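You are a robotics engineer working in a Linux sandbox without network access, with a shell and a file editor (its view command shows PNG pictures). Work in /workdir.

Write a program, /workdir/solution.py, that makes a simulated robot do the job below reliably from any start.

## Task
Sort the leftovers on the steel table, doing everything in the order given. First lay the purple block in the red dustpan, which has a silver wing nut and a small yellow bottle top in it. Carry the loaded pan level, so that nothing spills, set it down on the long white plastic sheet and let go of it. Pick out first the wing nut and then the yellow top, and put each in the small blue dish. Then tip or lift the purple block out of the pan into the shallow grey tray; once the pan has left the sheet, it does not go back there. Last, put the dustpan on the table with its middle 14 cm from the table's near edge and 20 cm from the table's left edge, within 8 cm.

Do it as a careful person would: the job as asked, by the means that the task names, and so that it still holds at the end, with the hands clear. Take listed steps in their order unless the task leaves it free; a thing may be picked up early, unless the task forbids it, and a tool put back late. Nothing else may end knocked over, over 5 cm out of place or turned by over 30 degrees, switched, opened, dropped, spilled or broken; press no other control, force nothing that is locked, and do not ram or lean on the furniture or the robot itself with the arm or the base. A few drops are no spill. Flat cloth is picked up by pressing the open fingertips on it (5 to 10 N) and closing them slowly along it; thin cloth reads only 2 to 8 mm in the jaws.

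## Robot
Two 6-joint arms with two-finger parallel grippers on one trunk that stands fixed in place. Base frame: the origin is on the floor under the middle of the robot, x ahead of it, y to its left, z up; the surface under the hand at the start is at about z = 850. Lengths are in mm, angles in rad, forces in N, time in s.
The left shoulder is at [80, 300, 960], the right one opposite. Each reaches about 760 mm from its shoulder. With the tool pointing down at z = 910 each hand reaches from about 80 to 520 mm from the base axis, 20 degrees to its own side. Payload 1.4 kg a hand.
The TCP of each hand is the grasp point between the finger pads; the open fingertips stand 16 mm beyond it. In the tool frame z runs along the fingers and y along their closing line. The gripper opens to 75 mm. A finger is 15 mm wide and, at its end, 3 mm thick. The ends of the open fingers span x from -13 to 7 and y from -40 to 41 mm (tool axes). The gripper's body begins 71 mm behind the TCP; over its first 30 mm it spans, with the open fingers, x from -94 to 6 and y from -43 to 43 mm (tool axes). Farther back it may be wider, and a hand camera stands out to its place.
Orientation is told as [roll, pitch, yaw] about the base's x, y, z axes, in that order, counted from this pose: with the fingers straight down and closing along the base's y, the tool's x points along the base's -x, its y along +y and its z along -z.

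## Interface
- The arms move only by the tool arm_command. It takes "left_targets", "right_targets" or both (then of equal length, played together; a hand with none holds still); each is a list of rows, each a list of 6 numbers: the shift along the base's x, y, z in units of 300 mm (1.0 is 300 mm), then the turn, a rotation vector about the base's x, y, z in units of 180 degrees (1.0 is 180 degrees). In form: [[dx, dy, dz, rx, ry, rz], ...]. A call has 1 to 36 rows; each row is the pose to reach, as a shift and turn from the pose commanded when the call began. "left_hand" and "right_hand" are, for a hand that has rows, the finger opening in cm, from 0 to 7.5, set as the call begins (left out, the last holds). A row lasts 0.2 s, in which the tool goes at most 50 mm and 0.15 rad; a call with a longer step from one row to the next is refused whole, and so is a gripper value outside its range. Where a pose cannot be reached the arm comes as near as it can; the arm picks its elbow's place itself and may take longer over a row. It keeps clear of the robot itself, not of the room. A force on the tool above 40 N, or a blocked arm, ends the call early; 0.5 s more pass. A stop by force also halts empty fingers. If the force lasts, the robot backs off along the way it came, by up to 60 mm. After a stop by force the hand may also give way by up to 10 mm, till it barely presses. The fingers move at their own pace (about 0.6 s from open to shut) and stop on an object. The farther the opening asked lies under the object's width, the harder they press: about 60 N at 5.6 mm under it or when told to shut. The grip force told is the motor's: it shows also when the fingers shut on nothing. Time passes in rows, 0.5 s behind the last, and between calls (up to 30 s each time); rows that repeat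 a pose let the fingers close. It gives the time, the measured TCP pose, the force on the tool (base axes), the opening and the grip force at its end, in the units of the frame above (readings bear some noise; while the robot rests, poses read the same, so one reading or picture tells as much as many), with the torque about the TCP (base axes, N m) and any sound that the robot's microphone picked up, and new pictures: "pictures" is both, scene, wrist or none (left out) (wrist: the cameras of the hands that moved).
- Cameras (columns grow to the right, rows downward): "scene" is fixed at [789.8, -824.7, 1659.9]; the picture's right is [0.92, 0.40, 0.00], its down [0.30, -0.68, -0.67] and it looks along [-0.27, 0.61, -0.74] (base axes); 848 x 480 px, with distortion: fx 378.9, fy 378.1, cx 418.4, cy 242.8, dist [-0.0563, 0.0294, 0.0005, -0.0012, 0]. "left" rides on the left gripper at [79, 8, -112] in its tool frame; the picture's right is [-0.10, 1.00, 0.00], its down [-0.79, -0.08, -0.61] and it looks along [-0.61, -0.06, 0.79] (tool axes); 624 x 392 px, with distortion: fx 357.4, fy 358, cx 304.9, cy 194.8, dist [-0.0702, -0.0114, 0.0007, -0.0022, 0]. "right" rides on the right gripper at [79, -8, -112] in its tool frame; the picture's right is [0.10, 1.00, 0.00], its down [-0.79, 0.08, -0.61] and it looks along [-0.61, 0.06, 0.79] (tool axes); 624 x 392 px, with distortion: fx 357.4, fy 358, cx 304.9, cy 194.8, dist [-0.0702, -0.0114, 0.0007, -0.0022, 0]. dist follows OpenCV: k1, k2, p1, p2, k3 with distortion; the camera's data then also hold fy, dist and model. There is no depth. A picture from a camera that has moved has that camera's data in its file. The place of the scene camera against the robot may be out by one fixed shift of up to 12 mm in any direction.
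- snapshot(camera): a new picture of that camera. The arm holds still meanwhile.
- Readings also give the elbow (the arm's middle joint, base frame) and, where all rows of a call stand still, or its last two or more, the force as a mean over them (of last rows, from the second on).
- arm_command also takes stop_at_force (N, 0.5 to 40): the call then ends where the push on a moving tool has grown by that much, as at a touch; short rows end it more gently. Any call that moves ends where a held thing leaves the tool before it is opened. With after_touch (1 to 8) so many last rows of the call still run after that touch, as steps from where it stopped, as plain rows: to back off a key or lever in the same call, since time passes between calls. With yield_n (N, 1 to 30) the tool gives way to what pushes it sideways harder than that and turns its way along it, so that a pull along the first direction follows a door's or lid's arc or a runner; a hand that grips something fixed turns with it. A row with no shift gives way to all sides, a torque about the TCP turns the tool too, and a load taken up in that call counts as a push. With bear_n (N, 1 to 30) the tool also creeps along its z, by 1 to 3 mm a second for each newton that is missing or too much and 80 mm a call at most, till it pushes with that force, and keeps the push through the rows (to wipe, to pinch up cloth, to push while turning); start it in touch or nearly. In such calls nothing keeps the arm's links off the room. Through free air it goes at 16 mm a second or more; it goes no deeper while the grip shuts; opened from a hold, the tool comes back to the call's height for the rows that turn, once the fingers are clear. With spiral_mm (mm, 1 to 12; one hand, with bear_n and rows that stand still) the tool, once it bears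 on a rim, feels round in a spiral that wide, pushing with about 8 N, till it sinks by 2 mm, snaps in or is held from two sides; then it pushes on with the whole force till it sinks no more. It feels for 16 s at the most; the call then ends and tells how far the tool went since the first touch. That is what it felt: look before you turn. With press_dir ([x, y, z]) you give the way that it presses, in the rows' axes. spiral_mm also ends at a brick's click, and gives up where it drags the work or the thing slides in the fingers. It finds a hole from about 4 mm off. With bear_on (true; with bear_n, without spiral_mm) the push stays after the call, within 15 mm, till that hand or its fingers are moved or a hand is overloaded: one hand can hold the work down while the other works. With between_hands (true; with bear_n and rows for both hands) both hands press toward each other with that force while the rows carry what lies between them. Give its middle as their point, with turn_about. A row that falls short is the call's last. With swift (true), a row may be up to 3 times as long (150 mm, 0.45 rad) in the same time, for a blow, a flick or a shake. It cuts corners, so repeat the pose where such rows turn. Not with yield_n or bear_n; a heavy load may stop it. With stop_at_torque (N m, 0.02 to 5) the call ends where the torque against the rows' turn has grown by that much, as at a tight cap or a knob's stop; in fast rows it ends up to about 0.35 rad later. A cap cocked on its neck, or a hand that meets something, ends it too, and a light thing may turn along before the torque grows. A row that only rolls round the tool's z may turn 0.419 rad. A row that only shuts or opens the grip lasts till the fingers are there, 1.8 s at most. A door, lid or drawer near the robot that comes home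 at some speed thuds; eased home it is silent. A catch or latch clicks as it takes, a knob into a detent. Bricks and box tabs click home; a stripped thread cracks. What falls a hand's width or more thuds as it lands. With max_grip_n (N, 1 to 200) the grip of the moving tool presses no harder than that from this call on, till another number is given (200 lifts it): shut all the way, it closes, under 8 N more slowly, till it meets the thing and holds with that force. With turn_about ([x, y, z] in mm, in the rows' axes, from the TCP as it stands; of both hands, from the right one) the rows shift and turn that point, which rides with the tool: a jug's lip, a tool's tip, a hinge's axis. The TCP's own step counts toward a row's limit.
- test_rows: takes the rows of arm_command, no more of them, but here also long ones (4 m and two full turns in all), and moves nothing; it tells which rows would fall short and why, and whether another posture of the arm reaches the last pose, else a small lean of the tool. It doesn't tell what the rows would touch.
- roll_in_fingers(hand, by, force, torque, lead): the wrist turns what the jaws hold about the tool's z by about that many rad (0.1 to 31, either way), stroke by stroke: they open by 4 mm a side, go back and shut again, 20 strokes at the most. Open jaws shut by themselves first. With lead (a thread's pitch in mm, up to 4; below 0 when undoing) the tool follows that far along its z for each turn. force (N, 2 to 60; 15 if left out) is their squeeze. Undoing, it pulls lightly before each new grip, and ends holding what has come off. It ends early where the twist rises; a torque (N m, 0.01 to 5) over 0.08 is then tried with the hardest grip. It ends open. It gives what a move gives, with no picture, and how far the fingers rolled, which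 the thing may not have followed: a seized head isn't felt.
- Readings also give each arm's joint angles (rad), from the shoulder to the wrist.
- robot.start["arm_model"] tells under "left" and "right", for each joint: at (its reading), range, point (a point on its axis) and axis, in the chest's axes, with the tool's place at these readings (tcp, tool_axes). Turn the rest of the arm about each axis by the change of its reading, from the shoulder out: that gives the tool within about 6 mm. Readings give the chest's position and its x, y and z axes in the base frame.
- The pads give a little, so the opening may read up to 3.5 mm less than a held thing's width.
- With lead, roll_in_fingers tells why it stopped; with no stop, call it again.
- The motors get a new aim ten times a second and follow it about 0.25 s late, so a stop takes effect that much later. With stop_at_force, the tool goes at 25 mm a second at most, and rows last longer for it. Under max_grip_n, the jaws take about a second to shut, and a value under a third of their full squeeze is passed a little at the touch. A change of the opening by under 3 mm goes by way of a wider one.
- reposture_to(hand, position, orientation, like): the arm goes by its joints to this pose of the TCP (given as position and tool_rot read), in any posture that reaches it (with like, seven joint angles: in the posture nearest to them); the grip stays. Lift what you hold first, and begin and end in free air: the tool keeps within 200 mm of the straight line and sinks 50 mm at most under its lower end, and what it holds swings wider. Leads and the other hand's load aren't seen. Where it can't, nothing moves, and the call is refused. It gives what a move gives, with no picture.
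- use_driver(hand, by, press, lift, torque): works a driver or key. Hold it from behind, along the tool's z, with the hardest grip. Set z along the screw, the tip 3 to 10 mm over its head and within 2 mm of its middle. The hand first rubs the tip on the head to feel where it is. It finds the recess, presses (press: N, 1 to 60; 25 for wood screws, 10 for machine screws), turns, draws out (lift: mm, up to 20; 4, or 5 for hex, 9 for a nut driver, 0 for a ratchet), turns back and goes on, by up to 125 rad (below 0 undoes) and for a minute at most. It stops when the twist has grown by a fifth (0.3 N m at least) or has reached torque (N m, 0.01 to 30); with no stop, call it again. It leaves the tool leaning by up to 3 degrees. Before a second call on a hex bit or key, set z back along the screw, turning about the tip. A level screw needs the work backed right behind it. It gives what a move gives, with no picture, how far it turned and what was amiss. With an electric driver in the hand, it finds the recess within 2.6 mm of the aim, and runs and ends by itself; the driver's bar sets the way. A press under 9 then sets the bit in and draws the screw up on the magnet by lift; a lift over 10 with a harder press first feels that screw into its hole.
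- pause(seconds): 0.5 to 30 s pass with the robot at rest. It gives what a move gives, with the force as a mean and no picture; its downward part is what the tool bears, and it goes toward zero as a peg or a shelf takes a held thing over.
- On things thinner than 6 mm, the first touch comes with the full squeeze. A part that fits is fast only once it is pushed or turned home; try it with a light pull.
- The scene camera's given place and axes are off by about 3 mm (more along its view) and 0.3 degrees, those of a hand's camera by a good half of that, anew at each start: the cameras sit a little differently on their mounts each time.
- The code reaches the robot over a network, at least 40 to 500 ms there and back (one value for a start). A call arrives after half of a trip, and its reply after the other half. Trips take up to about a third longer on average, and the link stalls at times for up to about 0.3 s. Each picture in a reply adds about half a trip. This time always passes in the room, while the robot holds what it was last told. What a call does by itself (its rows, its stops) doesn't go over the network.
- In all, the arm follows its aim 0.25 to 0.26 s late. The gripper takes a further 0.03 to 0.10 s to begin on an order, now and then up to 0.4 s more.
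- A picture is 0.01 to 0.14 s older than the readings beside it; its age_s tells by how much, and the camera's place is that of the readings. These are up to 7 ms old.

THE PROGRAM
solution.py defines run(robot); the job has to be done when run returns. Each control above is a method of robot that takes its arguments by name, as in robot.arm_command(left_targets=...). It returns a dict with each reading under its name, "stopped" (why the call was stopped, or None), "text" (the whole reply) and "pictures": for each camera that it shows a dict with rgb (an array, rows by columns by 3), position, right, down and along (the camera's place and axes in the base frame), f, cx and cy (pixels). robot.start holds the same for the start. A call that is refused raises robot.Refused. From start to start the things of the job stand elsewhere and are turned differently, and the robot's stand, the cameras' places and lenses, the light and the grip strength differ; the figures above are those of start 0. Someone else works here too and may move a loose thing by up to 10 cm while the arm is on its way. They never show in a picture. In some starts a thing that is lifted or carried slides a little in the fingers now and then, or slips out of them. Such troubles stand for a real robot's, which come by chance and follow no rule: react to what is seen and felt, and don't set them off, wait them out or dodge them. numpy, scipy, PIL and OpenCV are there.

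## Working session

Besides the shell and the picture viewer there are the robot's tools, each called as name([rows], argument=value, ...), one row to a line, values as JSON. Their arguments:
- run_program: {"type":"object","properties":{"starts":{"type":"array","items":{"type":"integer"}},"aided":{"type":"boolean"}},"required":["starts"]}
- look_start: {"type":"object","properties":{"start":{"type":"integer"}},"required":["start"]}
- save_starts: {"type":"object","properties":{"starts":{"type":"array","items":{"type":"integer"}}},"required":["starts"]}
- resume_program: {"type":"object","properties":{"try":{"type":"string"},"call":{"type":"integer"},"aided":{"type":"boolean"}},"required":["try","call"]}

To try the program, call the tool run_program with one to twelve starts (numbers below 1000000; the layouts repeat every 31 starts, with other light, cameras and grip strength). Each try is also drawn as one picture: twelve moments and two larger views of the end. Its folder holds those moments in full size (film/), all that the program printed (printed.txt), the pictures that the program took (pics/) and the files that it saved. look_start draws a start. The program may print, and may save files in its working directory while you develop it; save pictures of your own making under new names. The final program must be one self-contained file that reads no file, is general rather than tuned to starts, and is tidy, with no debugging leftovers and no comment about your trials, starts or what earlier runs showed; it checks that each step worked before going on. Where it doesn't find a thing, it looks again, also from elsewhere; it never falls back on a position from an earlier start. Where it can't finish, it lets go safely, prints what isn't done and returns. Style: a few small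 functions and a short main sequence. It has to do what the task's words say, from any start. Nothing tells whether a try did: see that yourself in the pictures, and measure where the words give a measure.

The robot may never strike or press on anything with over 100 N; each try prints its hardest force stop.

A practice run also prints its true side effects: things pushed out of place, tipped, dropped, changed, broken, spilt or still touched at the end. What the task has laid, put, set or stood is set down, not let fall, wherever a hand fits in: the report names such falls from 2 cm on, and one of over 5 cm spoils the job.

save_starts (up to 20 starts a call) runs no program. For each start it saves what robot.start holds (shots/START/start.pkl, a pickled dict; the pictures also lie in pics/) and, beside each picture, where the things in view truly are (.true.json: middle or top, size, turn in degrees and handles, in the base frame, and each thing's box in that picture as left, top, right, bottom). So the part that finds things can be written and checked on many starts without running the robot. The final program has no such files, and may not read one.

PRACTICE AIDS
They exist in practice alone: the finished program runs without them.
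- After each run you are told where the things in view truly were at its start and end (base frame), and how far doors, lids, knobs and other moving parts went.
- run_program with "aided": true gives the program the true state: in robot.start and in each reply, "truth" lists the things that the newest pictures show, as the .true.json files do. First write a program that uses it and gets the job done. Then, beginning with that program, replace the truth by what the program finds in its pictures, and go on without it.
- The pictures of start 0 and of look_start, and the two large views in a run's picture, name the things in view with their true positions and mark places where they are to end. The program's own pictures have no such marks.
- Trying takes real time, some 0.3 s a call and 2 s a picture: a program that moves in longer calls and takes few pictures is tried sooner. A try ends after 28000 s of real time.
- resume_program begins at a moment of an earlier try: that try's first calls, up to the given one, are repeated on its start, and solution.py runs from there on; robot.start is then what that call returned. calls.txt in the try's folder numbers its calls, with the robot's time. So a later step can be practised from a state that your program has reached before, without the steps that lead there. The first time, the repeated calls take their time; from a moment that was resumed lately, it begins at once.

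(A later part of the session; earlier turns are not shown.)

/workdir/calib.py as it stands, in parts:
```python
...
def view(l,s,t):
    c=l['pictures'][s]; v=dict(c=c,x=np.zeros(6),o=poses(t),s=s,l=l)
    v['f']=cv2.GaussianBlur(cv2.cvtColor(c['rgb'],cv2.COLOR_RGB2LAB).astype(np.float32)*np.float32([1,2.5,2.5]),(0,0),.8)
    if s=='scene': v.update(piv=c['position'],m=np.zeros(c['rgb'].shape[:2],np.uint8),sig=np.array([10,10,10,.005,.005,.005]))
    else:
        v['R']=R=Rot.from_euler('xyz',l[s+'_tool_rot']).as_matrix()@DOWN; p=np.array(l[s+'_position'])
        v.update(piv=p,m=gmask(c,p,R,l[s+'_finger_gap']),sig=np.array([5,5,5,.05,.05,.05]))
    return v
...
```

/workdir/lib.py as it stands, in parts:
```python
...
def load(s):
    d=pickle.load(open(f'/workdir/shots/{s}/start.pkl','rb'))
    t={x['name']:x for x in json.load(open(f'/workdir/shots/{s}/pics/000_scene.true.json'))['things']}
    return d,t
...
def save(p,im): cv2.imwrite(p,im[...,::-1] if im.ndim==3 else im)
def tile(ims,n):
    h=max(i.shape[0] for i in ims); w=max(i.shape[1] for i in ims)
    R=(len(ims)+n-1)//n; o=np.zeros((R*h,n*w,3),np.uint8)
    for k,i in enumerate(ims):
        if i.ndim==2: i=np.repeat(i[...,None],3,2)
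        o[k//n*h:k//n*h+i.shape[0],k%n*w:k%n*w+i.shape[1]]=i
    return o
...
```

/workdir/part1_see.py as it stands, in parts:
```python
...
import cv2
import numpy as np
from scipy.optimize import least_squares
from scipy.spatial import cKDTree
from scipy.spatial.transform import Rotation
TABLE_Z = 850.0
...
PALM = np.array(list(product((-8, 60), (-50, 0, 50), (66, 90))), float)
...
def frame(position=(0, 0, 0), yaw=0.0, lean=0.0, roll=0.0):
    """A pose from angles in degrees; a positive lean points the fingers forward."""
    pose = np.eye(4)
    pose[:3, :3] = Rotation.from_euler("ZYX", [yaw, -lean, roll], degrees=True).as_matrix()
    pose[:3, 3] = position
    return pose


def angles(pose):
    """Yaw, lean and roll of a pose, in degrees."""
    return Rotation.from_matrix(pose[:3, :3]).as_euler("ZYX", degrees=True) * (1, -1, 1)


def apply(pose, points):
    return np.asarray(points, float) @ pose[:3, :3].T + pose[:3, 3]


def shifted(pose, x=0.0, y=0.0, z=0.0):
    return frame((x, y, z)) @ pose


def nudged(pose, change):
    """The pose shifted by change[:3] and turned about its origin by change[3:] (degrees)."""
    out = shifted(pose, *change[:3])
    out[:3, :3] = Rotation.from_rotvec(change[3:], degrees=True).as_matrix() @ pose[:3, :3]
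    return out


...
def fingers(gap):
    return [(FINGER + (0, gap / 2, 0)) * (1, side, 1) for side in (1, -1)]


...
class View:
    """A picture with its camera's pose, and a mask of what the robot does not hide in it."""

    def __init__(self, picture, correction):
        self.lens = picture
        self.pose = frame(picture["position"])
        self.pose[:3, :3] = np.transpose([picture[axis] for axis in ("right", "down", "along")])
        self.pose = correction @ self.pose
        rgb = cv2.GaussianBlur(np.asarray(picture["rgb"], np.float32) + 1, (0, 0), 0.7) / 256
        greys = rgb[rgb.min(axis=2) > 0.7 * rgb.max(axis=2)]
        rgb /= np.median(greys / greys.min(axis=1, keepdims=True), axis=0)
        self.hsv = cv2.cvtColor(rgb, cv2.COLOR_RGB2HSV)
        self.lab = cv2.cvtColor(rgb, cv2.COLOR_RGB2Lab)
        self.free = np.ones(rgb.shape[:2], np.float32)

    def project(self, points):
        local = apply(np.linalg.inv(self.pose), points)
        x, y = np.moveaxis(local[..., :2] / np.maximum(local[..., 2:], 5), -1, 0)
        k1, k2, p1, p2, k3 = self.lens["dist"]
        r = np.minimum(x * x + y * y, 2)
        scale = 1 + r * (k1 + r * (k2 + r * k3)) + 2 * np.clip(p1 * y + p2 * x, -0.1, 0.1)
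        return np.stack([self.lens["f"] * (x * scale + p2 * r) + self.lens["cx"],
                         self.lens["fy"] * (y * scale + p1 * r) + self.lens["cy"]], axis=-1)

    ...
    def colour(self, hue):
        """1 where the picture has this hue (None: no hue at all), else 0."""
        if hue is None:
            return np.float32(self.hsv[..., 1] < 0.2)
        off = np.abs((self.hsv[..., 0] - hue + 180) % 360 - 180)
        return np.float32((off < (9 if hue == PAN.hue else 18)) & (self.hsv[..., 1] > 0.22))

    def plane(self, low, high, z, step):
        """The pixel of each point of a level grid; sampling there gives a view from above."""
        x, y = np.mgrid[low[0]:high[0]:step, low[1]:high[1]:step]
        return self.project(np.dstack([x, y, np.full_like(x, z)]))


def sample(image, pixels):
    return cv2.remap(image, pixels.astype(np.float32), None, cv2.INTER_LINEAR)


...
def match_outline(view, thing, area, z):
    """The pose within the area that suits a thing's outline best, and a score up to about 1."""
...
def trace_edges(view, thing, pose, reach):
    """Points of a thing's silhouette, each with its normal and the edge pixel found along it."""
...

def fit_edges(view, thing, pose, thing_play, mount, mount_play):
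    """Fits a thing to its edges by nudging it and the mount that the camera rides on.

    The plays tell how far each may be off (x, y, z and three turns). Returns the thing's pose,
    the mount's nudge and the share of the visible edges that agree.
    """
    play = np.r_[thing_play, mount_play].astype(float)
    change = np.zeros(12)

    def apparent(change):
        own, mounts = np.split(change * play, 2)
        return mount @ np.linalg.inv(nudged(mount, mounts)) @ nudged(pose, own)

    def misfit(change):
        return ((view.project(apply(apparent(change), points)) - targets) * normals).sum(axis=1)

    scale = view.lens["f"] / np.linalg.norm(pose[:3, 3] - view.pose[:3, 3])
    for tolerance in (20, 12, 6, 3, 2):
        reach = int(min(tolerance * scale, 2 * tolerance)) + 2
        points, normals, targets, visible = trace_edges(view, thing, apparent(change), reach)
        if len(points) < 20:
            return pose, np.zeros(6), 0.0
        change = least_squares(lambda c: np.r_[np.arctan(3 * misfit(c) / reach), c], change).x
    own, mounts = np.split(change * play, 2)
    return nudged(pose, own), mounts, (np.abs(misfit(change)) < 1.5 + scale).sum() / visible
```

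```bash
cd /workdir && cut -c1-230 runs/005_start24/printed.txt | head -90; ls runs/005_start24
```

```text
left aim [ 280  450 1000] err [-2.9 -0.6 -5.2] rot [-0.3  0.7 -0.1] F [-0.2, 1.9, -2.3] T [-0.01, -0.01, -0.05] gap 74.9 None
right aim [ 280 -450 1000] err [ 1.3 -0.7 -4.1] rot [ 0.1  1.  -0.2] F [0.8, 0.9, -1.8] T [-0.05, 0.01, -0.04] gap 74.9 None
left aim [277.1 449.4 994.8] err [ 0.5 -0.6  1.1] rot None F [-1.0, 1.1, -2.1] T [-0.02, -0.04, -0.01] gap 0.0 None
   grip force 35.2
right aim [ 281.3 -450.7  995.9] err [0.1 0.7 1.5] rot None F [-0.4, 0.3, -2.0] T [-0.05, -0.02, 0.0] gap 0.0 None
   grip force 36.7
left aim [277.6 448.8 995.9] err [ 0.3 -0.1  0.1] rot None F [-0.1, 0.7, -1.1] T [0.01, -0.02, 0.0] gap 30.0 None
   grip force 0.1
right aim [ 281.4 -450.   997.4] err [0.3 0.  0.2] rot None F [-0.4, 1.1, -0.4] T [-0.03, -0.01, -0.03] gap 30.0 None
   grip force 0.0
left aim [277.9 448.7 996. ] err [0.  0.4 0.3] rot None F [-0.4, 0.5, -1.5] T [0.02, -0.04, 0.01] gap 74.6 None
   grip force 0.2
right aim [ 281.7 -450.   997.6] err [ 0.5 -0.1  0.9] rot None F [1.0, -0.7, 0.0] T [0.01, 0.01, -0.03] gap 74.9 None
   grip force 0.1
left aim [471. 355. 926.] err [-1.9 -0.5  5.5] rot [ 0.  -0.4  0. ] F [-5.2, -1.0, -1.7] T [-0.03, 0.05, -0.09] gap 74.6 None
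left aim [471. 355. 926.] err [ 1.1  0.1 -0.7] rot [ 0.1  0.2 -0. ] F [-3.6, 0.2, -0.3] T [-0.02, 0.03, -0.02] gap 74.6 None
left aim [471. 355. 891.] err [2.1 0.5 3.9] rot [ 0.1 -0.8  0. ] F [-1.7, 0.1, 1.7] T [0.02, 0.02, -0.02] gap 74.6 None
left aim [471. 355. 891.] err [ 0.7  0.4 -1.7] rot [0.1 0.1 0. ] F [-2.4, -0.3, -0.9] T [0.0, -0.01, -0.02] gap 74.6 None
left aim [471. 355. 867.] err [0.9 0.7 2.9] rot [ 0.2 -0.   0.1] F [0.0, 0.8, 0.6] T [-0.01, 0.08, 0.02] gap 74.6 None
left aim [471. 355. 867.] err [0.6 1.  0.4] rot [ 0.1 -0.   0. ] F [-0.4, 0.7, 2.1] T [-0.08, 0.02, 0.0] gap 74.4 None
left aim [471.6 356.  867.4] err [ 1.7 -1.9 -0.5] rot None F [-1.7, 0.1, 2.0] T [-0.07, 0.02, -0.06] gap 49.9 None
   grip force 49.8
left aim [471. 355. 946.] err [ -5.6  -1.2 -13.5] rot [-0.2  1.9  0. ] F [-1.0, 0.6, -2.8] T [-0.04, -0.03, -0.01] gap 49.9 None
left aim [471. 355. 946.] err [ 0.9  0.7 -3.2] rot [0.  0.6 0.1] F [-0.2, 0.7, -3.2] T [0.02, -0.05, 0.0] gap 49.9 None
   TRUE purple acrylic block {'centre': [470.0, 356.0, 931.0], 'size': [90.0, 50.0, 12.0], 'yaw': 27.0, 'tilt': 1, 'foot_top_z': [924.0, 938.0]}
left aim [530. 154. 950.] err [ 0.2  0.7 10.1] rot [-0.4 -1.8  0.5] F [-3.2, 1.4, -0.9] T [-0.01, -0.03, 0.06] gap 49.9 None
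left aim [530. 154. 950.] err [-0.5  1.3 -0.3] rot [ 0.2  0.3 -0.2] F [-7.6, 2.4, -2.7] T [-0.03, -0.07, 0.05] gap 49.9 None
left aim [530. 154. 885.] err [ 0.3  0.2 -3.3] rot [ 0.3  0.6 -0.2] F [6.0, -1.7, 0.3] T [0.02, 0.07, -0.01] gap 49.9 None
left aim [530. 154. 885.] err [-0.3  0.5 -5.3] rot [ 0.1  0.7 -0.3] F [5.2, -1.8, -0.6] T [0.03, 0.02, 0.03] gap 49.9 None
left aim [530. 154. 869.] err [ 0.3 -0.5  3.8] rot [-0.1 -0.2 -0. ] F [4.1, -1.0, 0.0] T [0.01, 0.1, -0.01] gap 49.9 None
   TRUE purple acrylic block {'centre': [530.0, 155.0, 861.0], 'size': [90.0, 50.0, 12.0], 'yaw': -1.0, 'tilt': 1, 'foot_top_z': [854.0, 867.0]}
left aim [530.3 153.5 872.8] err [-0.1  0.   0.2] rot None F [6.8, -1.2, 0.6] T [0.01, 0.05, 0.0] gap 61.9 None
   grip force 0.0
left aim [530. 154. 950.] err [ 0.9 -0.5  3.8] rot [-0.4 -1.1  0.1] F [-4.5, 2.1, -2.9] T [-0.06, -0.07, -0.03] gap 61.9 None
left aim [530. 154. 950.] err [0.3 0.1 4.8] rot [-0.3 -0.6  0.1] F [-6.0, 2.3, -2.2] T [-0.04, -0.03, 0.01] gap 61.9 None
   TRUE purple acrylic block {'centre': [530.0, 155.0, 860.0], 'size': [90.0, 50.0, 12.0], 'yaw': -1.0, 'tilt': 0, 'foot_top_z': [854.0, 866.0]}
   TRUE dustpan {'centre': [598.0, 150.0, 882.0], 'size': [343.0, 245.0, 64.0], 'yaw': -180.0, 'tilt': 0, 'foot_top_z': [850.0, 914.0]}
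left aim [575. 271. 948.] err [  0.6  -0.2 -10.1] rot [0.6 1.6 0.3] F [6.9, -1.8, 1.8] T [0.01, 0.09, 0.01] gap 29.8 None
left aim [575. 271. 948.] err [-1.1 -1.   0.8] rot [-0.1 -0.1  0. ] F [4.8, -1.8, 2.2] T [0.04, 0.07, 0.07] gap 29.8 None
left aim [575. 271. 878.] err [ 1.4 -0.4 12.3] rot [-0.2 -1.4  0. ] F [-0.1, -0.5, 1.7] T [0.01, 0.04, 0.06] gap 29.8 None
left aim [575. 271. 878.] err [-1.3  0.3 -1.9] rot [ 0.1 -0.1 -0. ] F [-3.1, -1.0, 1.2] T [0.01, -0.01, 0.02] gap 29.8 None
left aim [573.7 271.3 876.1] err [ 1.2 -3.   0.3] rot None F [-3.3, -0.4, 0.6] T [-0.35, 0.13, 0.19] gap 2.6 None
   grip force 50.3
   TRUE dustpan {'centre': [593.0, 146.0, 882.0], 'size': [343.0, 245.0, 64.0], 'yaw': 177.0, 'tilt': 0, 'foot_top_z': [850.0, 914.0]}
left aim [575. 271. 893.] err [ 0.2 -0.4 -9.9] rot None F [-3.0, -0.4, -2.4] T [-0.08, -0.25, 0.1] gap 2.6 None
   TRUE dustpan {'centre': [592.0, 147.0, 885.0], 'size': [343.0, 245.0, 64.0], 'yaw': 177.0, 'tilt': 1, 'foot_top_z': [849.0, 921.0]}
left aim [575. 271. 918.] err [ -7.    5.9 -17. ] rot [ 1.7  3.3 -0.4] F [2.2, 0.3, -6.3] T [0.15, -0.21, 0.08] gap 2.6 None
left aim [575. 271. 918.] err [-3.8  5.  -2.7] rot [ 1.4  1.2 -0.1] F [-2.3, -0.1, -5.5] T [0.31, -0.16, -0.02] gap 2.6 None
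   TRUE dustpan {'centre': [587.0, 155.0, 909.0], 'size': [343.0, 245.0, 64.0], 'yaw': 176.0, 'tilt': 5, 'foot_top_z': [862.0, 956.0]}
   TRUE wing nut {'centre': [547.0, 99.0, 887.0], 'size': [38.0, 12.0, 19.0], 'yaw': 87.0, 'tilt': 5, 'foot_top_z': [875.0, 898.0]}
   TRUE yellow bottle top {'centre': [553.0, 219.0, 893.0], 'size': [19.0, 18.0, 11.0], 'yaw': 86.0, 'tilt': 5, 'foot_top_z': [886.0, 899.0]}
   TRUE purple acrylic block {'centre': [521.0, 165.0, 890.0], 'size': [90.0, 50.0, 12.0], 'yaw': -4.0, 'tilt': 5, 'foot_top_z': [880.0, 900.0]}
left aim [545.  36. 921.] err [0.6 3.6 8.9] rot [ 1.6 -1.1 -1. ] F [-4.2, 3.6, -4.5] T [0.3, -0.11, -0.05] gap 2.6 None
left aim [545.  36. 921.] err [0.5 1.2 2.7] rot [ 0.4 -0.7  0.6] F [1.3, -1.8, -1.7] T [0.43, -0.05, -0.01] gap 2.6 None
   TRUE dustpan {'centre': [564.0, -82.0, 916.0], 'size': [343.0, 245.0, 64.0], 'yaw': 177.0, 'tilt': 8, 'foot_top_z': [855.0, 976.0]}
   TRUE wing nut {'centre': [527.0, -138.0, 888.0], 'size': [38.0, 12.0, 19.0], 'yaw': 88.0, 'tilt': 8, 'foot_top_z': [877.0, 900.0]}
   TRUE yellow bottle top {'centre': [532.0, -18.0, 894.0], 'size': [19.0, 18.0, 11.0], 'yaw': 87.0, 'tilt': 8, 'foot_top_z': [886.0, 901.0]}
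   TRUE purple acrylic block {'centre': [501.0, -72.0, 887.0], 'size': [90.0, 50.0, 12.0], 'yaw': -4.0, 'tilt': 8, 'foot_top_z': [874.0, 899.0]}
left aim [545.  36. 879.] err [ 3.6 -8.  13. ] rot [-3.2 -0.9  0.2] F [-3.9, 2.7, -0.2] T [0.08, 0.23, 0.05] gap 2.6 None
   TRUE dustpan {'centre': [564.0, -93.0, 893.0], 'size': [343.0, 245.0, 64.0], 'yaw': 176.0, 'tilt': 3, 'foot_top_z': [853.0, 932.0]}
left aim [548.6  28.  892. ] err [ 1.1 -1.1  0. ] rot None F [-4.7, 3.2, -0.2] T [0.06, 0.1, -0.03] gap 24.7 None
   grip force 0.1
left aim [545.  36. 961.] err [ 4.1 -2.   2.3] rot [-1.1 -1.2  0.5] F [-3.2, 2.3, -2.0] T [-0.09, 0.0, -0.04] gap 24.7 None
left aim [545.  36. 961.] err [ 0.6 -0.2  3.2] rot [-0.2 -0.3  0.1] F [4.0, -2.3, 2.6] T [-0.01, 0.02, 0.03] gap 24.7 None
left aim [ 350  400 1000] err [ 1.2  0.4 -7.2] rot [ 0.7  0.6 -0.5] F [0.2, -0.5, -1.0] T [0.04, 0.02, 0.07] gap 24.7 None
   TRUE dustpan {'centre': [566.0, -93.0, 885.0], 'size': [343.0, 245.0, 64.0], 'yaw': 176.0, 'tilt': 0, 'foot_top_z': [853.0, 917.0]}
   TRUE wing nut {'centre': [526.0, -151.0, 866.0], 'size': [38.0, 12.0, 19.0], 'yaw': 87.0, 'tilt': 0, 'foot_top_z': [857.0, 876.0]}
   TRUE yellow bottle top {'centre': [532.0, -31.0, 862.0], 'size': [19.0, 18.0, 11.0], 'yaw': 86.0, 'tilt': 0, 'foot_top_z': [857.0, 868.0]}
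   TRUE purple acrylic block {'centre': [500.0, -85.0, 863.0], 'size': [90.0, 50.0, 12.0], 'yaw': -4.0, 'tilt': 0, 'foot_top_z': [857.0, 869.0]}
right aim [ 526. -151.  947.] err [-0.7 -1.5  5.9] rot [ 0.4 -0.8 -0.7] F [-7.9, -2.8, -1.6] T [-0.05, -0.03, -0.04] gap 40.1 None
right aim [ 526. -151.  947.] err [-0.6 -0.7 -0.6] rot [ 0.1 -0.   0.1] F [-5.9, -1.5, -1.3] T [-0.01, 0.01, -0.07] gap 40.1 None
right aim [ 526. -151.  902.] err [ -0.2  -0.4 -12.7] rot [-0.5  1.4  0.2] F [8.1, 1.5, 0.7] T [-0.02, 0.02, -0.01] gap 40.1 None
right aim [ 526. -151.  902.] err [-0.3 -0.4  2. ] rot [ 0.1 -0.3  0.1] F [4.6, 1.8, -0.3] T [0.03, -0.03, 0.01] gap 40.1 None
right aim [ 526. -151.  874.] err [-0.5  0.1  1. ] rot [ 0.1 -0.2  0.2] F [-3.9, -1.7, -1.1] T [-0.03, -0.03, -0.01] gap 40.1 None
right aim [ 526. -151.  874.] err [1.5 1.1 7.8] rot [ 0.2 -0.4  0.2] F [3.4, 0.2, 0.3] T [-0.04, 0.0, 0.01] gap 40.1 None
right aim [ 527.5 -149.9  881.8] err [-0.7  0.4 -2.8] rot None F [-2.2, -0.9, 1.2] T [-0.02, -0.05, 0.01] gap 11.8 None
   grip force 18.8
   TRUE wing nut {'centre': [527.0, -148.0, 866.0], 'size': [38.0, 12.0, 19.0], 'yaw': 60.0, 'tilt': 2, 'foot_top_z': [856.0, 876.0]}
right aim [ 526. -151.  947.] err [0.9 0.5 4.4] rot [ 0.3 -0.7 -0.2] F [0.8, 1.2, 0.2] T [0.03, -0.02, 0.01] gap 0.0 stopped in row 3 (right hand): the held thing left the tool; the commanded pose is now the measured one
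right aim [ 526. -151.  947.] err [-1.6 -0.7 -0.2] rot [ 0.1  0.1 -0.3] F [-10.2, -3.2, -3.5] T [0.0, -0.08, 0.02] gap 0.0 None
   TRUE wing nut {'centre': [517.0, -141.0, 862.0], 'size': [38.0, 12.0, 19.0], 'yaw': 56.0, 'tilt': 114, 'foot_top_z': [852.0, 872.0]}
   TRUE dustpan {'centre': [566.0, -93.0, 885.0], 'size': [343.0, 245.0, 64.0], 'yaw': 176.0, 'tilt': 0, 'foot_top_z': [853.0, 917.0]}
right aim [ 386.3 -412.3  944. ] err [ 2.5 -0.5 -3.9] rot [-0.7  0.3  0. ] F [4.7, -1.0, 0.5] T [-0.07, 0.01, -0.03] gap 0.0 None
right aim [ 386.3 -412.3  944. ] err [ 0.1  1.2 -0.4] rot [ 0.3 -0.   0.5] F [3.5, -0.5, -1.0] T [-0.05, -0.04, -0.02] gap 0.0 None
right aim [ 386.3 -412.3  899. ] err [0.9 1.2 8.6] rot [-0.  -1.1  0. ] F [0.4, 0.1, 2.4] T [0.02, 0.03, 0.04] gap 0.0 None
right aim [ 386.3 -412.3  899. ] err [-1.1  1.1 -1.5] rot [ 0.2 -0.1 -0.1] F [0.3, 1.0, 1.5] T [0.05, 0.03, -0.01] gap 0.0 None
right aim [ 386.3 -412.3  879. ] err [ 0.6 -0.5  1.1] rot [ 0.2 -0.1 -0.2] F [-0.9, 0.5, 1.6] T [0.02, 0.02, 0.0] gap 0.0 None
right aim [ 386.3 -412.3  879. ] err [ 0.2 -0.3  0.1] rot [ 0.1  0.1 -0.2] F [-0.6, -0.3, 1.6] T [0.05, 0.02, 0.01] gap 0.0 None
   TRUE wing nut {'centre': [517.0, -141.0, 862.0], 'size': [38.0, 12.0, 19.0], 'yaw': 56.0, 'tilt': 114, 'foot_top_z': [852.0, 872.0]}
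right aim [ 386.5 -412.6  879.1] err [-1.4  0.3 -1.6] rot None F [1.3, 0.1, 1.3] T [0.02, -0.01, 0.05] gap 7.9 None
calls.txt
film
film.png
log.pkl
pics
printed.txt
solution.py
```

```bash
cd /workdir && cat > part2_arm.py <<'E'


# ---------------------------------------------------------------- the arms

SHOULDERS = {"left": np.array([60, 300, 960]), "right": np.array([60, -300, 960])}
SHOULDER_OFFSET, UPPER_ARM, FOREARM, WRIST_LINK, FOREARM_CRANK = 20, 264, 252.2, 74, 0.2402
WRIST = np.array([44, 0, 166.4])                       # in the hand's frame
FRICTION_PLAY = np.array([3.3, 10.7, 7.7, 5.8, 6.3, 5.5]) / 1000


def joints_for(side, pose):
    """The six joint angles that put a hand in a pose."""
    x, y, z = apply(pose, WRIST) - SHOULDERS[side]
    swing = np.arctan2(y, x)
    pitch, tilt, spin = (Rotation.from_euler("z", -swing)
                         * Rotation.from_matrix(pose[:3, :3])).as_euler("YXZ")
    out = np.hypot(x, y) - SHOULDER_OFFSET + WRIST_LINK * np.sin(pitch)
    up = z + WRIST_LINK * np.cos(pitch)
    bend = np.arccos(np.clip((out ** 2 + up ** 2 - UPPER_ARM ** 2 - FOREARM ** 2)
                             / (2 * UPPER_ARM * FOREARM), -1, 1))
    lift = np.arctan2(out, up) - np.angle(UPPER_ARM + FOREARM * np.exp(1j * bend))
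    return np.array([swing, lift, bend, np.pi + pitch - lift - bend - FOREARM_CRANK, tilt, spin])


def chain(side, joints):
    """The places of an arm's joints from the shoulder to the wrist, and the hand's pose."""
    swing, lift, bend, flex, tilt, spin = joints
    slopes = np.array([np.pi / 2, lift, lift + bend, lift + bend + flex + FOREARM_CRANK])
    links = np.c_[np.sin(slopes) * np.cos(swing), np.sin(slopes) * np.sin(swing), np.cos(slopes)]
    lengths = np.array([SHOULDER_OFFSET, UPPER_ARM, FOREARM, WRIST_LINK])
    places = SHOULDERS[side] + np.cumsum(links * lengths[:, None], axis=0)
    pose = frame(places[-1], yaw=np.degrees(swing))
    pose[:3, :3] @= Rotation.from_euler("YXZ", [slopes[-1] - np.pi, tilt, spin]).as_matrix()
    return places, pose @ frame(-WRIST)
E
cat > /tmp/t2.py <<'E'
exec(open('part1_see.py').read()+open('part2_arm.py').read())
import pickle
np.set_printoptions(precision=1,suppress=True,linewidth=200)
D=np.diag([-1.,1,-1])
def hand(d,s): r=np.degrees(d[s+'_tool_rot']); return frame(d[s+'_position'],r[2],-r[1],r[0])
for st in (1,2,5,24,55):
    L=pickle.load(open(f'runs/007_start{st}/log.pkl','rb'))
    for s in('left','right'):
        prev=None; A=[];S=[];E=[];Q=[]
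        for cmd,r in L:
            C=np.eye(4); C[:3,3]=cmd[s][0]; C[:3,:3]=cmd[s][1]@D
            q=joints_for(s,C); m=joints_for(s,hand(r,s)); assert np.allclose(chain(s,q)[1],C,atol=1e-6)
            if prev is not None:
                B=C.copy(); B[:3,3]=.9*C[:3,3]+.1*prev[:3,3]; B[:3,:3]=Rotation.from_rotvec(.1*Rotation.from_matrix(prev[:3,:3]@C[:3,:3].T).as_rotvec()).as_matrix()@C[:3,:3]
                dq=q-joints_for(s,B); sg=np.sign(dq); A.append((q-m)*1000); S.append(np.where(abs(dq)>.008,sg,np.nan)); Q.append(m-np.array(r[s+'_joint angles'])[[0,1,3,4,5,6]])
            prev=C
        A=np.array(A);S=np.array(S)
        up=np.where(S>0,A,np.nan); dn=np.where(S<0,A,np.nan)
        print(st,s[0],'play',(np.nanmean(up,0)-np.nanmean(dn,0))/2,'bias',(np.nanmean(up,0)+np.nanmean(dn,0))/2,'sd',(np.nanstd(up,0)+np.nanstd(dn,0))/2)
print(np.mean(Q,0)*1000,np.std(Q,0)*1000)
d=pickle.load(open('shots/0/start.pkl','rb')); print(d['arm_model']['left']['range'],d['arm_model']['right']['range'])
print([ (pickle.load(open(f'shots/{s}/start.pkl','rb'))['chest position']) for s in range(8)])
E
python3 /tmp/t2.py
```

```text
1 l play [ 4.5 10.   5.7  4.2  7.1  7.1] bias [-0.  -0.6 -0.9 -0.1 -0.7 -0.6] sd [1.8 3.3 4.2 2.2 3.3 2.3]
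1 r play [ 3.1 11.4  8.6  6.   6.9  5.2] bias [-0.1  1.6 -3.1  1.8  1.1  0.7] sd [1.1 3.6 6.7 3.4 2.4 1.8]
2 l play [ 4.2 10.5  6.8  6.   6.9  5. ] bias [-0.8 -1.2  1.  -1.8 -0.6  0.4] sd [1.6 2.8 4.8 2.5 2.8 2.5]
2 r play [ 3.1 11.7  9.3  6.6  7.3  6.9] bias [ 0.3 -1.4 -0.8 -0.1 -1.   0.9] sd [2.2 4.9 5.7 3.9 2.7 2.5]
5 l play [ 2.8 10.   7.4  4.7  5.6  5.4] bias [-0.4 -0.4 -0.  -1.2 -0.3  0.8] sd [1.6 2.6 4.2 3.9 2.2 2.5]
5 r play [ 2.4 11.4  8.8  8.5  4.9  4.9] bias [ 0.5  0.3 -3.7  2.3 -1.9 -0.5] sd [0.5 2.4 4.3 2.8 1.8 2.6]
24 l play [ 2.9 10.7  9.1  9.6  6.9  7.5] bias [ 0.3  0.8 -2.6 -0.1 -1.   0.1] sd [1.2 2.7 4.1 2.4 2.2 2.8]
24 r play [ 3.8 12.1  9.6  5.6  7.   6. ] bias [ 0.6 -1.  -0.8  1.6 -0.8 -1.6] sd [1.6 3.9 6.5 5.6 2.6 2.2]
55 l play [ 2.8 11.2  8.3  6.8  6.6  7.1] bias [-0.2  2.3 -5.1  0.6 -0.3 -0.2] sd [1.5 3.9 6.4 6.8 1.5 2.3]
55 r play [ 3.9 11.5  8.1  6.2  6.3  4.4] bias [-0.8 -2.   0.4 -1.9 -0.8 -0.4] sd [2.5 4.3 6.3 5.5 2.3 3. ]
[   -0.3    -0.   -240.5     0.3 -1476.3   267.5] [  0.5   1.    1.3   1.2 353.2 810.7]
[[-2.58309, 3.01942], [-1.53589, 2.05949], [0.0, 0.0], [0.03491, 3.05433], [-1.53589, 1.53589], [0.03491, 3.10669], [-2.05949, 2.05949]] [[-2.58309, 3.01942], [-1.53589, 2.05949], [0.0, 0.0], [0.03491, 3.05433], [-1.53589, 1.53589], [0.03491, 3.10669], [-2.05949, 2.05949]]
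[[-0.1, 0.0, 960.2], [0.0, 0.1, 960.0], [-0.1, 0.0, 960.0], [-0.1, -0.1, 960.0], [-0.1, 0.1, 960.1], [0.0, -0.1, 960.0], [-0.1, -0.2, 960.0], [0.1, 0.0, 960.0]]
```

```bash
cd /workdir && python3 - <<'E'
from lib import *
L=pickle.load(open('/workdir/runs/005_start24/log.pkl','rb'))
print([(i,list(l['pictures'])[0][0]) for i,l in enumerate(L)])
W=[l for l in L if 'scene' not in l['pictures']]
ims=[list(W[i]['pictures'].values())[0]['rgb'] for i in (0,1,4,5,7,8)]
save('/tmp/a.png',tile(ims,2))
E
```

```text
[(0, 'l'), (1, 'r'), (2, 'l'), (3, 'r'), (4, 'l'), (5, 'r'), (6, 's'), (7, 'l'), (8, 'l'), (9, 'l'), (10, 'l'), (11, 'l'), (12, 's'), (13, 'l'), (14, 'l'), (15, 's'), (16, 'l'), (17, 'l'), (18, 's'), (19, 'l'), (20, 'l'), (21, 'l'), (22, 's'), (23, 's'), (24, 'l'), (25, 's'), (26, 'l'), (27, 's'), (28, 's'), (29, 'l'), (30, 'l'), (31, 's'), (32, 's'), (33, 'r'), (34, 'r'), (35, 'r'), (36, 'r'), (37, 's'), (38, 'r'), (39, 's'), (40, 'r'), (41, 'r'), (42, 'r'), (43, 's'), (44, 'r'), (45, 'r'), (46, 's'), (47, 's'), (48, 'r'), (49, 'r'), (50, 'r'), (51, 'r'), (52, 's'), (53, 'r'), (54, 's'), (55, 'r'), (56, 'r'), (57, 'r'), (58, 's'), (59, 'r'), (60, 'r'), (61, 's'), (62, 's'), (63, 'r'), (64, 'r'), (65, 'r'), (66, 'r'), (67, 'r'), (68, 's'), (69, 'r'), (70, 'r'), (71, 's'), (72, 'r'), (73, 'r'), (74, 's')]
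```

View /tmp/a.png

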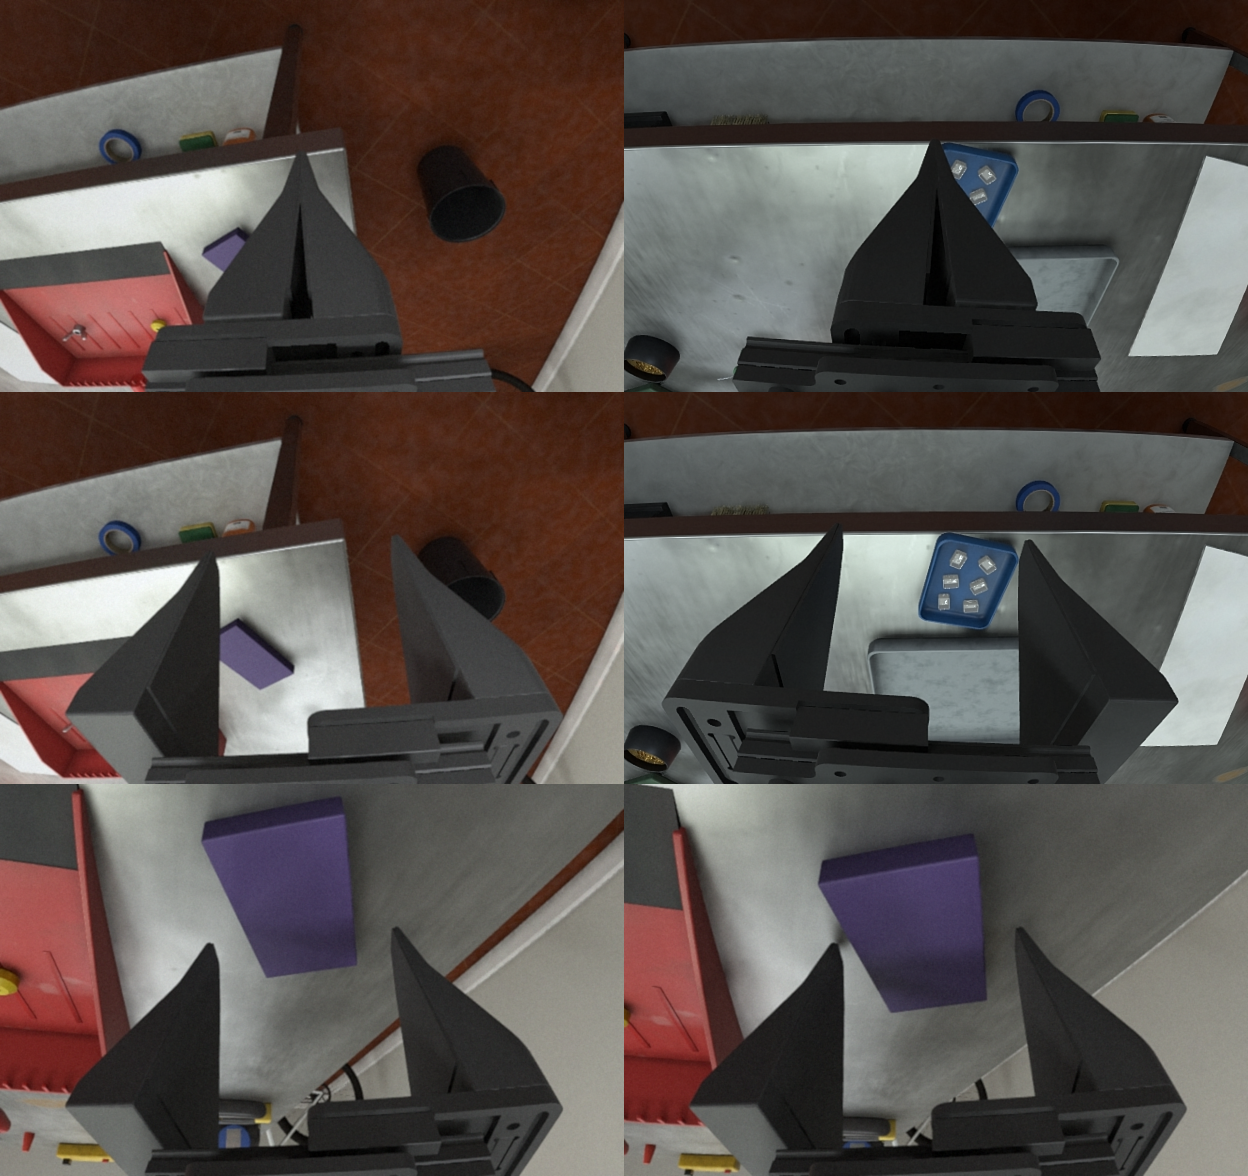

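```bash
cd /workdir && python3 - <<'E'
from lib import *
L=pickle.load(open('/workdir/runs/005_start24/log.pkl','rb'))
ims=[list(L[i]['pictures'].values())[0]['rgb'] for i in (24,33,34,40,50,51,57,60)]
save('/tmp/a.png',tile(ims,2))
E
```

```text
(no output)
```

View /tmp/a.png

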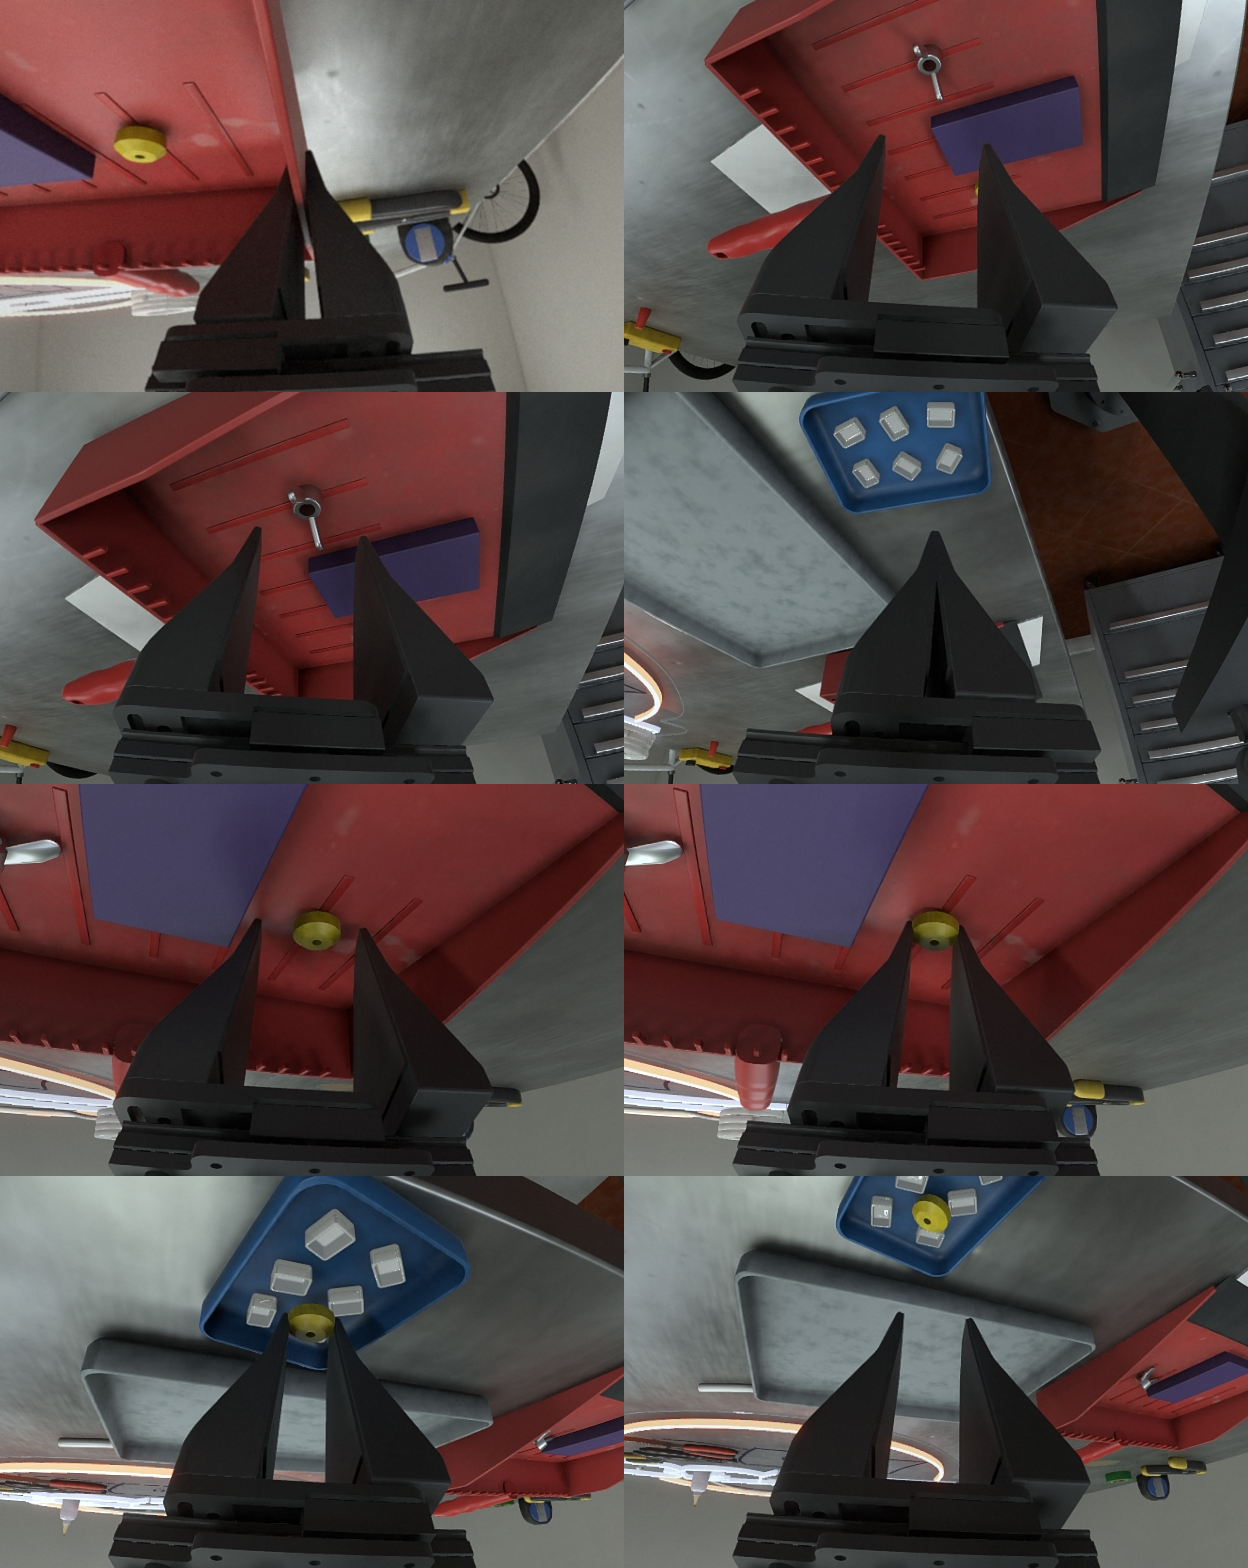

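```bash
cd /workdir && cat > /tmp/t3.py <<'E'
exec(open('part1_see.py').read()+open('part2_arm.py').read())
import sys; sys.path.insert(0,'.')
from lib import load,save,tile
np.set_printoptions(precision=1,suppress=True,linewidth=200)
def hand(d,s): r=np.degrees(d[s+'_tool_rot']); return frame(d[s+'_position'],r[2],-r[1],r[0])
ims=[]
for st in range(14):
    d,t=load(st)
    for s in('left','right'):
        v=View(d['pictures'][s],np.eye(4)); H=hand(d,s)
        for f in fingers(d[s+'_finger_gap']):
            u=v.project(apply(H,f)); c=u[0]
            M=np.array([[2,0,60-2*c[0]],[0,2,40-2*c[1]]]); im=cv2.warpAffine(d['pictures'][s]['rgb'],M,(120,140))
            cv2.polylines(im,[cv2.convexHull(np.int32(np.round(u*2+M[:,2])))],True,(0,255,0)); ims.append(im)
save('/tmp/a.png',tile(ims,8))
E
python3 /tmp/t3.py
```

```text
(no output)
```

View /tmp/a.png

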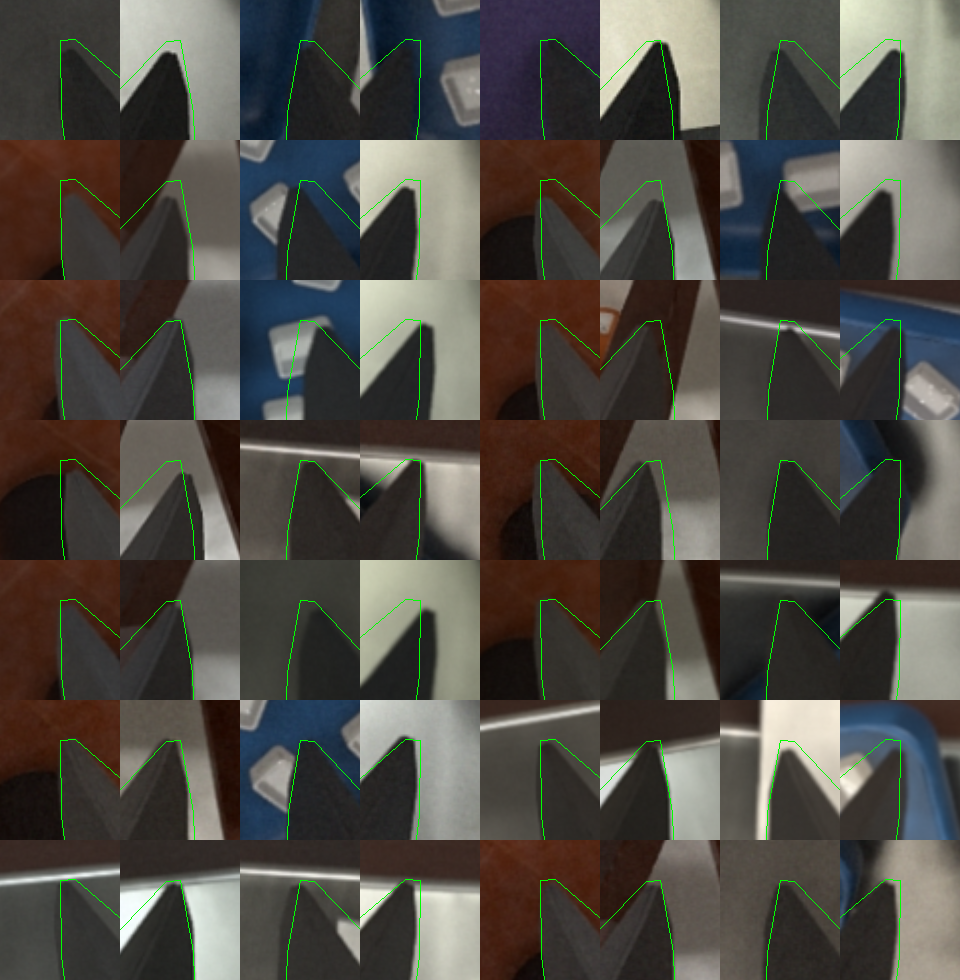

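```bash
cd /workdir && python3 - <<'E'
s=open('part1_see.py').read()
s=s[:s.index('def fit_edges(')]
s=s.replace("from scipy.spatial import cKDTree","from scipy.spatial import ConvexHull, cKDTree")
s+='''def fit_edges(view, thing, pose, play):
    """Fits a pose, which may be off by the play, to a thing's edges.

    Returns it with the share of the visible edges that agree.
    """
    def misfit(change):
        pixels = view.project(apply(nudged(pose, change * play), points))
        return ((pixels - targets) * normals).sum(axis=1)

    change = np.zeros(6)
    scale = view.lens["f"] / np.linalg.norm(pose[:3, 3] - view.pose[:3, 3])
    for tolerance in (20, 12, 6, 3, 2):
        reach = int(min(tolerance * scale, 2 * tolerance)) + 2
        points, normals, targets, visible = trace_edges(view, thing, nudged(pose, change * play), reach)
        if len(points) < 20:
            return pose, 0.0
        change = least_squares(lambda c: np.r_[np.arctan(3 * misfit(c) / reach), c], change).x
    return nudged(pose, change * play), (np.abs(misfit(change)) < 1.5 + scale).sum() / visible


def match_blob(view, thing, area, z):
    """The pose of the patch of a small thing's size and colour nearest to the area's middle."""
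    length, _, height = thing.face.max(axis=0) * (2, 2, 1)
    pixels = view.plane(*area, z + height / 2, 1.0)
    lab = np.uint8(np.clip(sample(view.lab, pixels) + 100, 0, 255))
    contrast = np.linalg.norm(np.float32(lab) - cv2.medianBlur(lab, 41), axis=2)
    free = sample(view.free, pixels) > 0.99
    mask = np.uint8((sample(view.colour(thing.hue), pixels) > 0.5) & (contrast > 12) & free)
    count, labels = cv2.connectedComponents(cv2.morphologyEx(mask, cv2.MORPH_CLOSE, np.ones((5, 5))))
    cut_off = labels[cv2.dilate(np.uint8(~free), np.ones((3, 3))) > 0]
    poses = []
    for label in np.setdiff1d(np.arange(1, count), cut_off):
        points = np.argwhere(labels == label) + area[0]
        if 90 < len(points) < 800:
            axis = np.linalg.eigh(np.cov(points.T))[1][:, 1]
            if 0.6 * length < np.ptp(points @ axis) < length + 18:
                poses.append(frame((*points.mean(axis=0), z), np.degrees(np.arctan2(axis[1], axis[0]))))
    return min(poses, key=lambda p: np.linalg.norm(p[:2, 3] - area.mean(axis=0)), default=None)


def detect(view, thing, area, expected=None):
    """A thing's pose as this picture shows it, or None."""
    z = TABLE_Z if expected is None else expected[2, 3]
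    if thing.outline is None:
        return match_blob(view, thing, area, z)
    pose, score = match_outline(view, thing, area, z)
    if thing.edges is None:
        in_place = expected is not None and distance(pose, expected) < 15
        return pose if score > (0.4 if in_place else 0.62) else None
    guesses = [pose, pose @ frame(yaw=90)] if score > 0.4 else []
    guesses += [] if expected is None else [expected]
    fits = [fit_edges(view, thing, level(guess), view.play) for guess in guesses]
    pose, share = max(fits, key=lambda fit: fit[1], default=(None, 0))
    return pose if share > 0.6 else None
'''
s=s.replace('''def nudged(''','''def level(pose):
    return frame(pose[:3, 3], angles(pose)[0])


def distance(a, b):
    """How far apart two poses are as seen from above."""
    return np.linalg.norm((a - b)[:2, 3])


def nudged(''')
s=s.replace('''    def __init__(self, picture, correction):
        self.lens = picture
''','''    def __init__(self, picture, correction, play):
        self.lens, self.play = picture, np.array(play)
''')
open('part1_see.py','w').write(s)
E
cat >> part2_arm.py <<'E'


class Arm:
    """Moves one hand. Its true pose is the one that is read, times an error that is measured."""

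    def __init__(self, robot, side):
        self.robot, self.side, self.reply = robot, side, robot.start
        self.error = np.eye(4)
        self.heading = np.zeros(6)                     # the way each joint turned last
        self.lookout = frame((300, SHOULDERS[side][1], TABLE_Z + 200), lean=10)

    def read(self, name):
        return self.reply[f"{self.side}_{name}"]

    @property
    def read_pose(self):
        roll, pitch, yaw = np.degrees(self.read("tool_rot"))
        return frame(self.read("position"), yaw, -pitch, roll)

    @property
    def pose(self):
        return self.read_pose @ self.error

    @property
    def gap(self):
        return self.read("finger_gap")

    def reaches(self, pose):
        joints = joints_for(self.side, pose @ inv(self.error))
        return np.all((joints > JOINT_LIMITS[0] + 0.1) & (joints < JOINT_LIMITS[1] - 0.04))

    def rows_to(self, target, speed):
        """Rows of a smooth move, each leading the joints by the play that friction leaves them."""
        ends = self.read_pose, target @ inv(self.error)
        start, end = (np.r_[pose[:3, 3], angles(pose)] for pose in ends)
        steps = max(np.linalg.norm((end - start)[:3]) / speed, np.abs(end - start)[3:].sum() / 6)
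        joints = joints_for(self.side, self.read_pose)
        origin = chain(self.side, joints + FRICTION_PLAY * self.heading)[1]
        for phase in np.linspace(0, np.pi, int(1.6 * steps) + 5)[1:]:
            step = start + (end - start) * (1 - np.cos(phase)) / 2
            wanted = np.clip(joints_for(self.side, frame(step[:3], *step[3:])), *JOINT_LIMITS)
            self.heading = np.clip(self.heading + (wanted - joints) / 0.002, -1, 1)
            joints = wanted
            aim = chain(self.side, joints + FRICTION_PLAY * self.heading)[1]
            turn = Rotation.from_matrix((aim @ inv(origin))[:3, :3]).as_rotvec()
            yield np.r_[(aim - origin)[:3, 3] / 300, turn / np.pi].tolist()

    def command(self, rows, **options):
        self.reply = self.robot.arm_command(**{f"{self.side}_targets": rows}, **options)
        return self.reply["stopped"] is None

    def move(self, target, speed=30):
        """Goes to a pose at up to so many mm a row; tells whether nothing stopped the move."""
        rows = list(self.rows_to(target, speed))
        return self.command(rows[:36]) and (len(rows) <= 36 or self.move(target, speed))

    def settle(self, target, speed=15):
        """Goes to a pose in free air and corrects what the soft joints leave of the way."""
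        for _ in range(3):
            if not self.move(target, speed):
                return False
            if np.linalg.norm((self.pose - target)[:3, 3]) < 2.5:
                break
        return True

    def grip(self, gap, force=200):
        self.command([[0.0] * 6] * 6, max_grip_n=force, **{f"{self.side}_hand": min(gap, 75) / 10})

    def hulls(self):
        """Convex bodies round the fingers, the palm and the links."""
        pose = self.read_pose
        joints = [SHOULDERS[self.side] - (0, 0, 90), *chain(self.side, joints_for(self.side, pose))[0],
                  apply(pose, WRIST - (0, 0, 66)), apply(pose, CAMERA)]
        cube = np.array(list(product((-34, 34), repeat=3)))
        return ([apply(pose, part) for part in (*fingers(self.gap), PALM)]
                + [np.vstack([a + cube, b + cube]) for a, b in zip(joints, joints[1:])])
E
sed -i 's/^WRIST = np.array(\[44, 0, 166.4\]) .*/WRIST, CAMERA = np.array([44, 0, 166.4]), np.array([-79, 0, 112])      # in the hand'"'"'s frame\nJOINT_LIMITS = np.array([(-2.5, -1.4, 0.12, -1.4, -1.48, -2.02), (2.5, 1.9, 2.6, 1.5, 1.48, 2.02)])/' part2_arm.py
sed -i 's/^import numpy as np/import numpy as np\nfrom numpy.linalg import inv/; s/np\.linalg\.inv(/inv(/g' part1_see.py
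cat > /tmp/survey_test.py <<'E'

import pickle
def run(robot):
    A={s:Arm(robot,s) for s in SHOULDERS}; log=[]
    def snap(c):
        r=robot.snapshot(camera=c); log.append(dict(cam=c,pic=r['pictures'][c],truth=r.get('truth'),arms={s:{k:v for k,v in a.reply.items() if k.startswith(s)} for s,a in A.items()}))
    def mv(a,T,**k):
        ok=a.move(T,**k); print(a.side,T[:3,3].round(),'err',(a.pose-T)[:3,3].round(1),(angles(a.pose)-angles(T)).round(1),a.reply['stopped'])
    for a in A.values():
        mv(a,shifted(a.pose,z=50)); mv(a,a.lookout); a.grip(0,10)
    for c in('scene','left','right'): snap(c)
    pickle.dump(log,open('log.pkl','wb'))
E
cat part1_see.py part2_arm.py /tmp/survey_test.py > solution.py; python3 -c "
exec(open('solution.py').read())
for x,z,l in((300,1050,10),(300,1100,10),(350,1100,15),(420,1050,15),(480,1000,15)): print(joints_for('left',frame((x,300,z),lean=l)).round(2))"
```

```text
[ 0.   -0.08  1.36  1.44  0.    0.  ]
[ 0.   -0.    1.07  1.65  0.    0.  ]
[0.   0.11 0.96 1.57 0.   0.  ]
[0.   0.32 0.92 1.4  0.   0.  ]
[0.   0.53 0.81 1.29 0.   0.  ]
```

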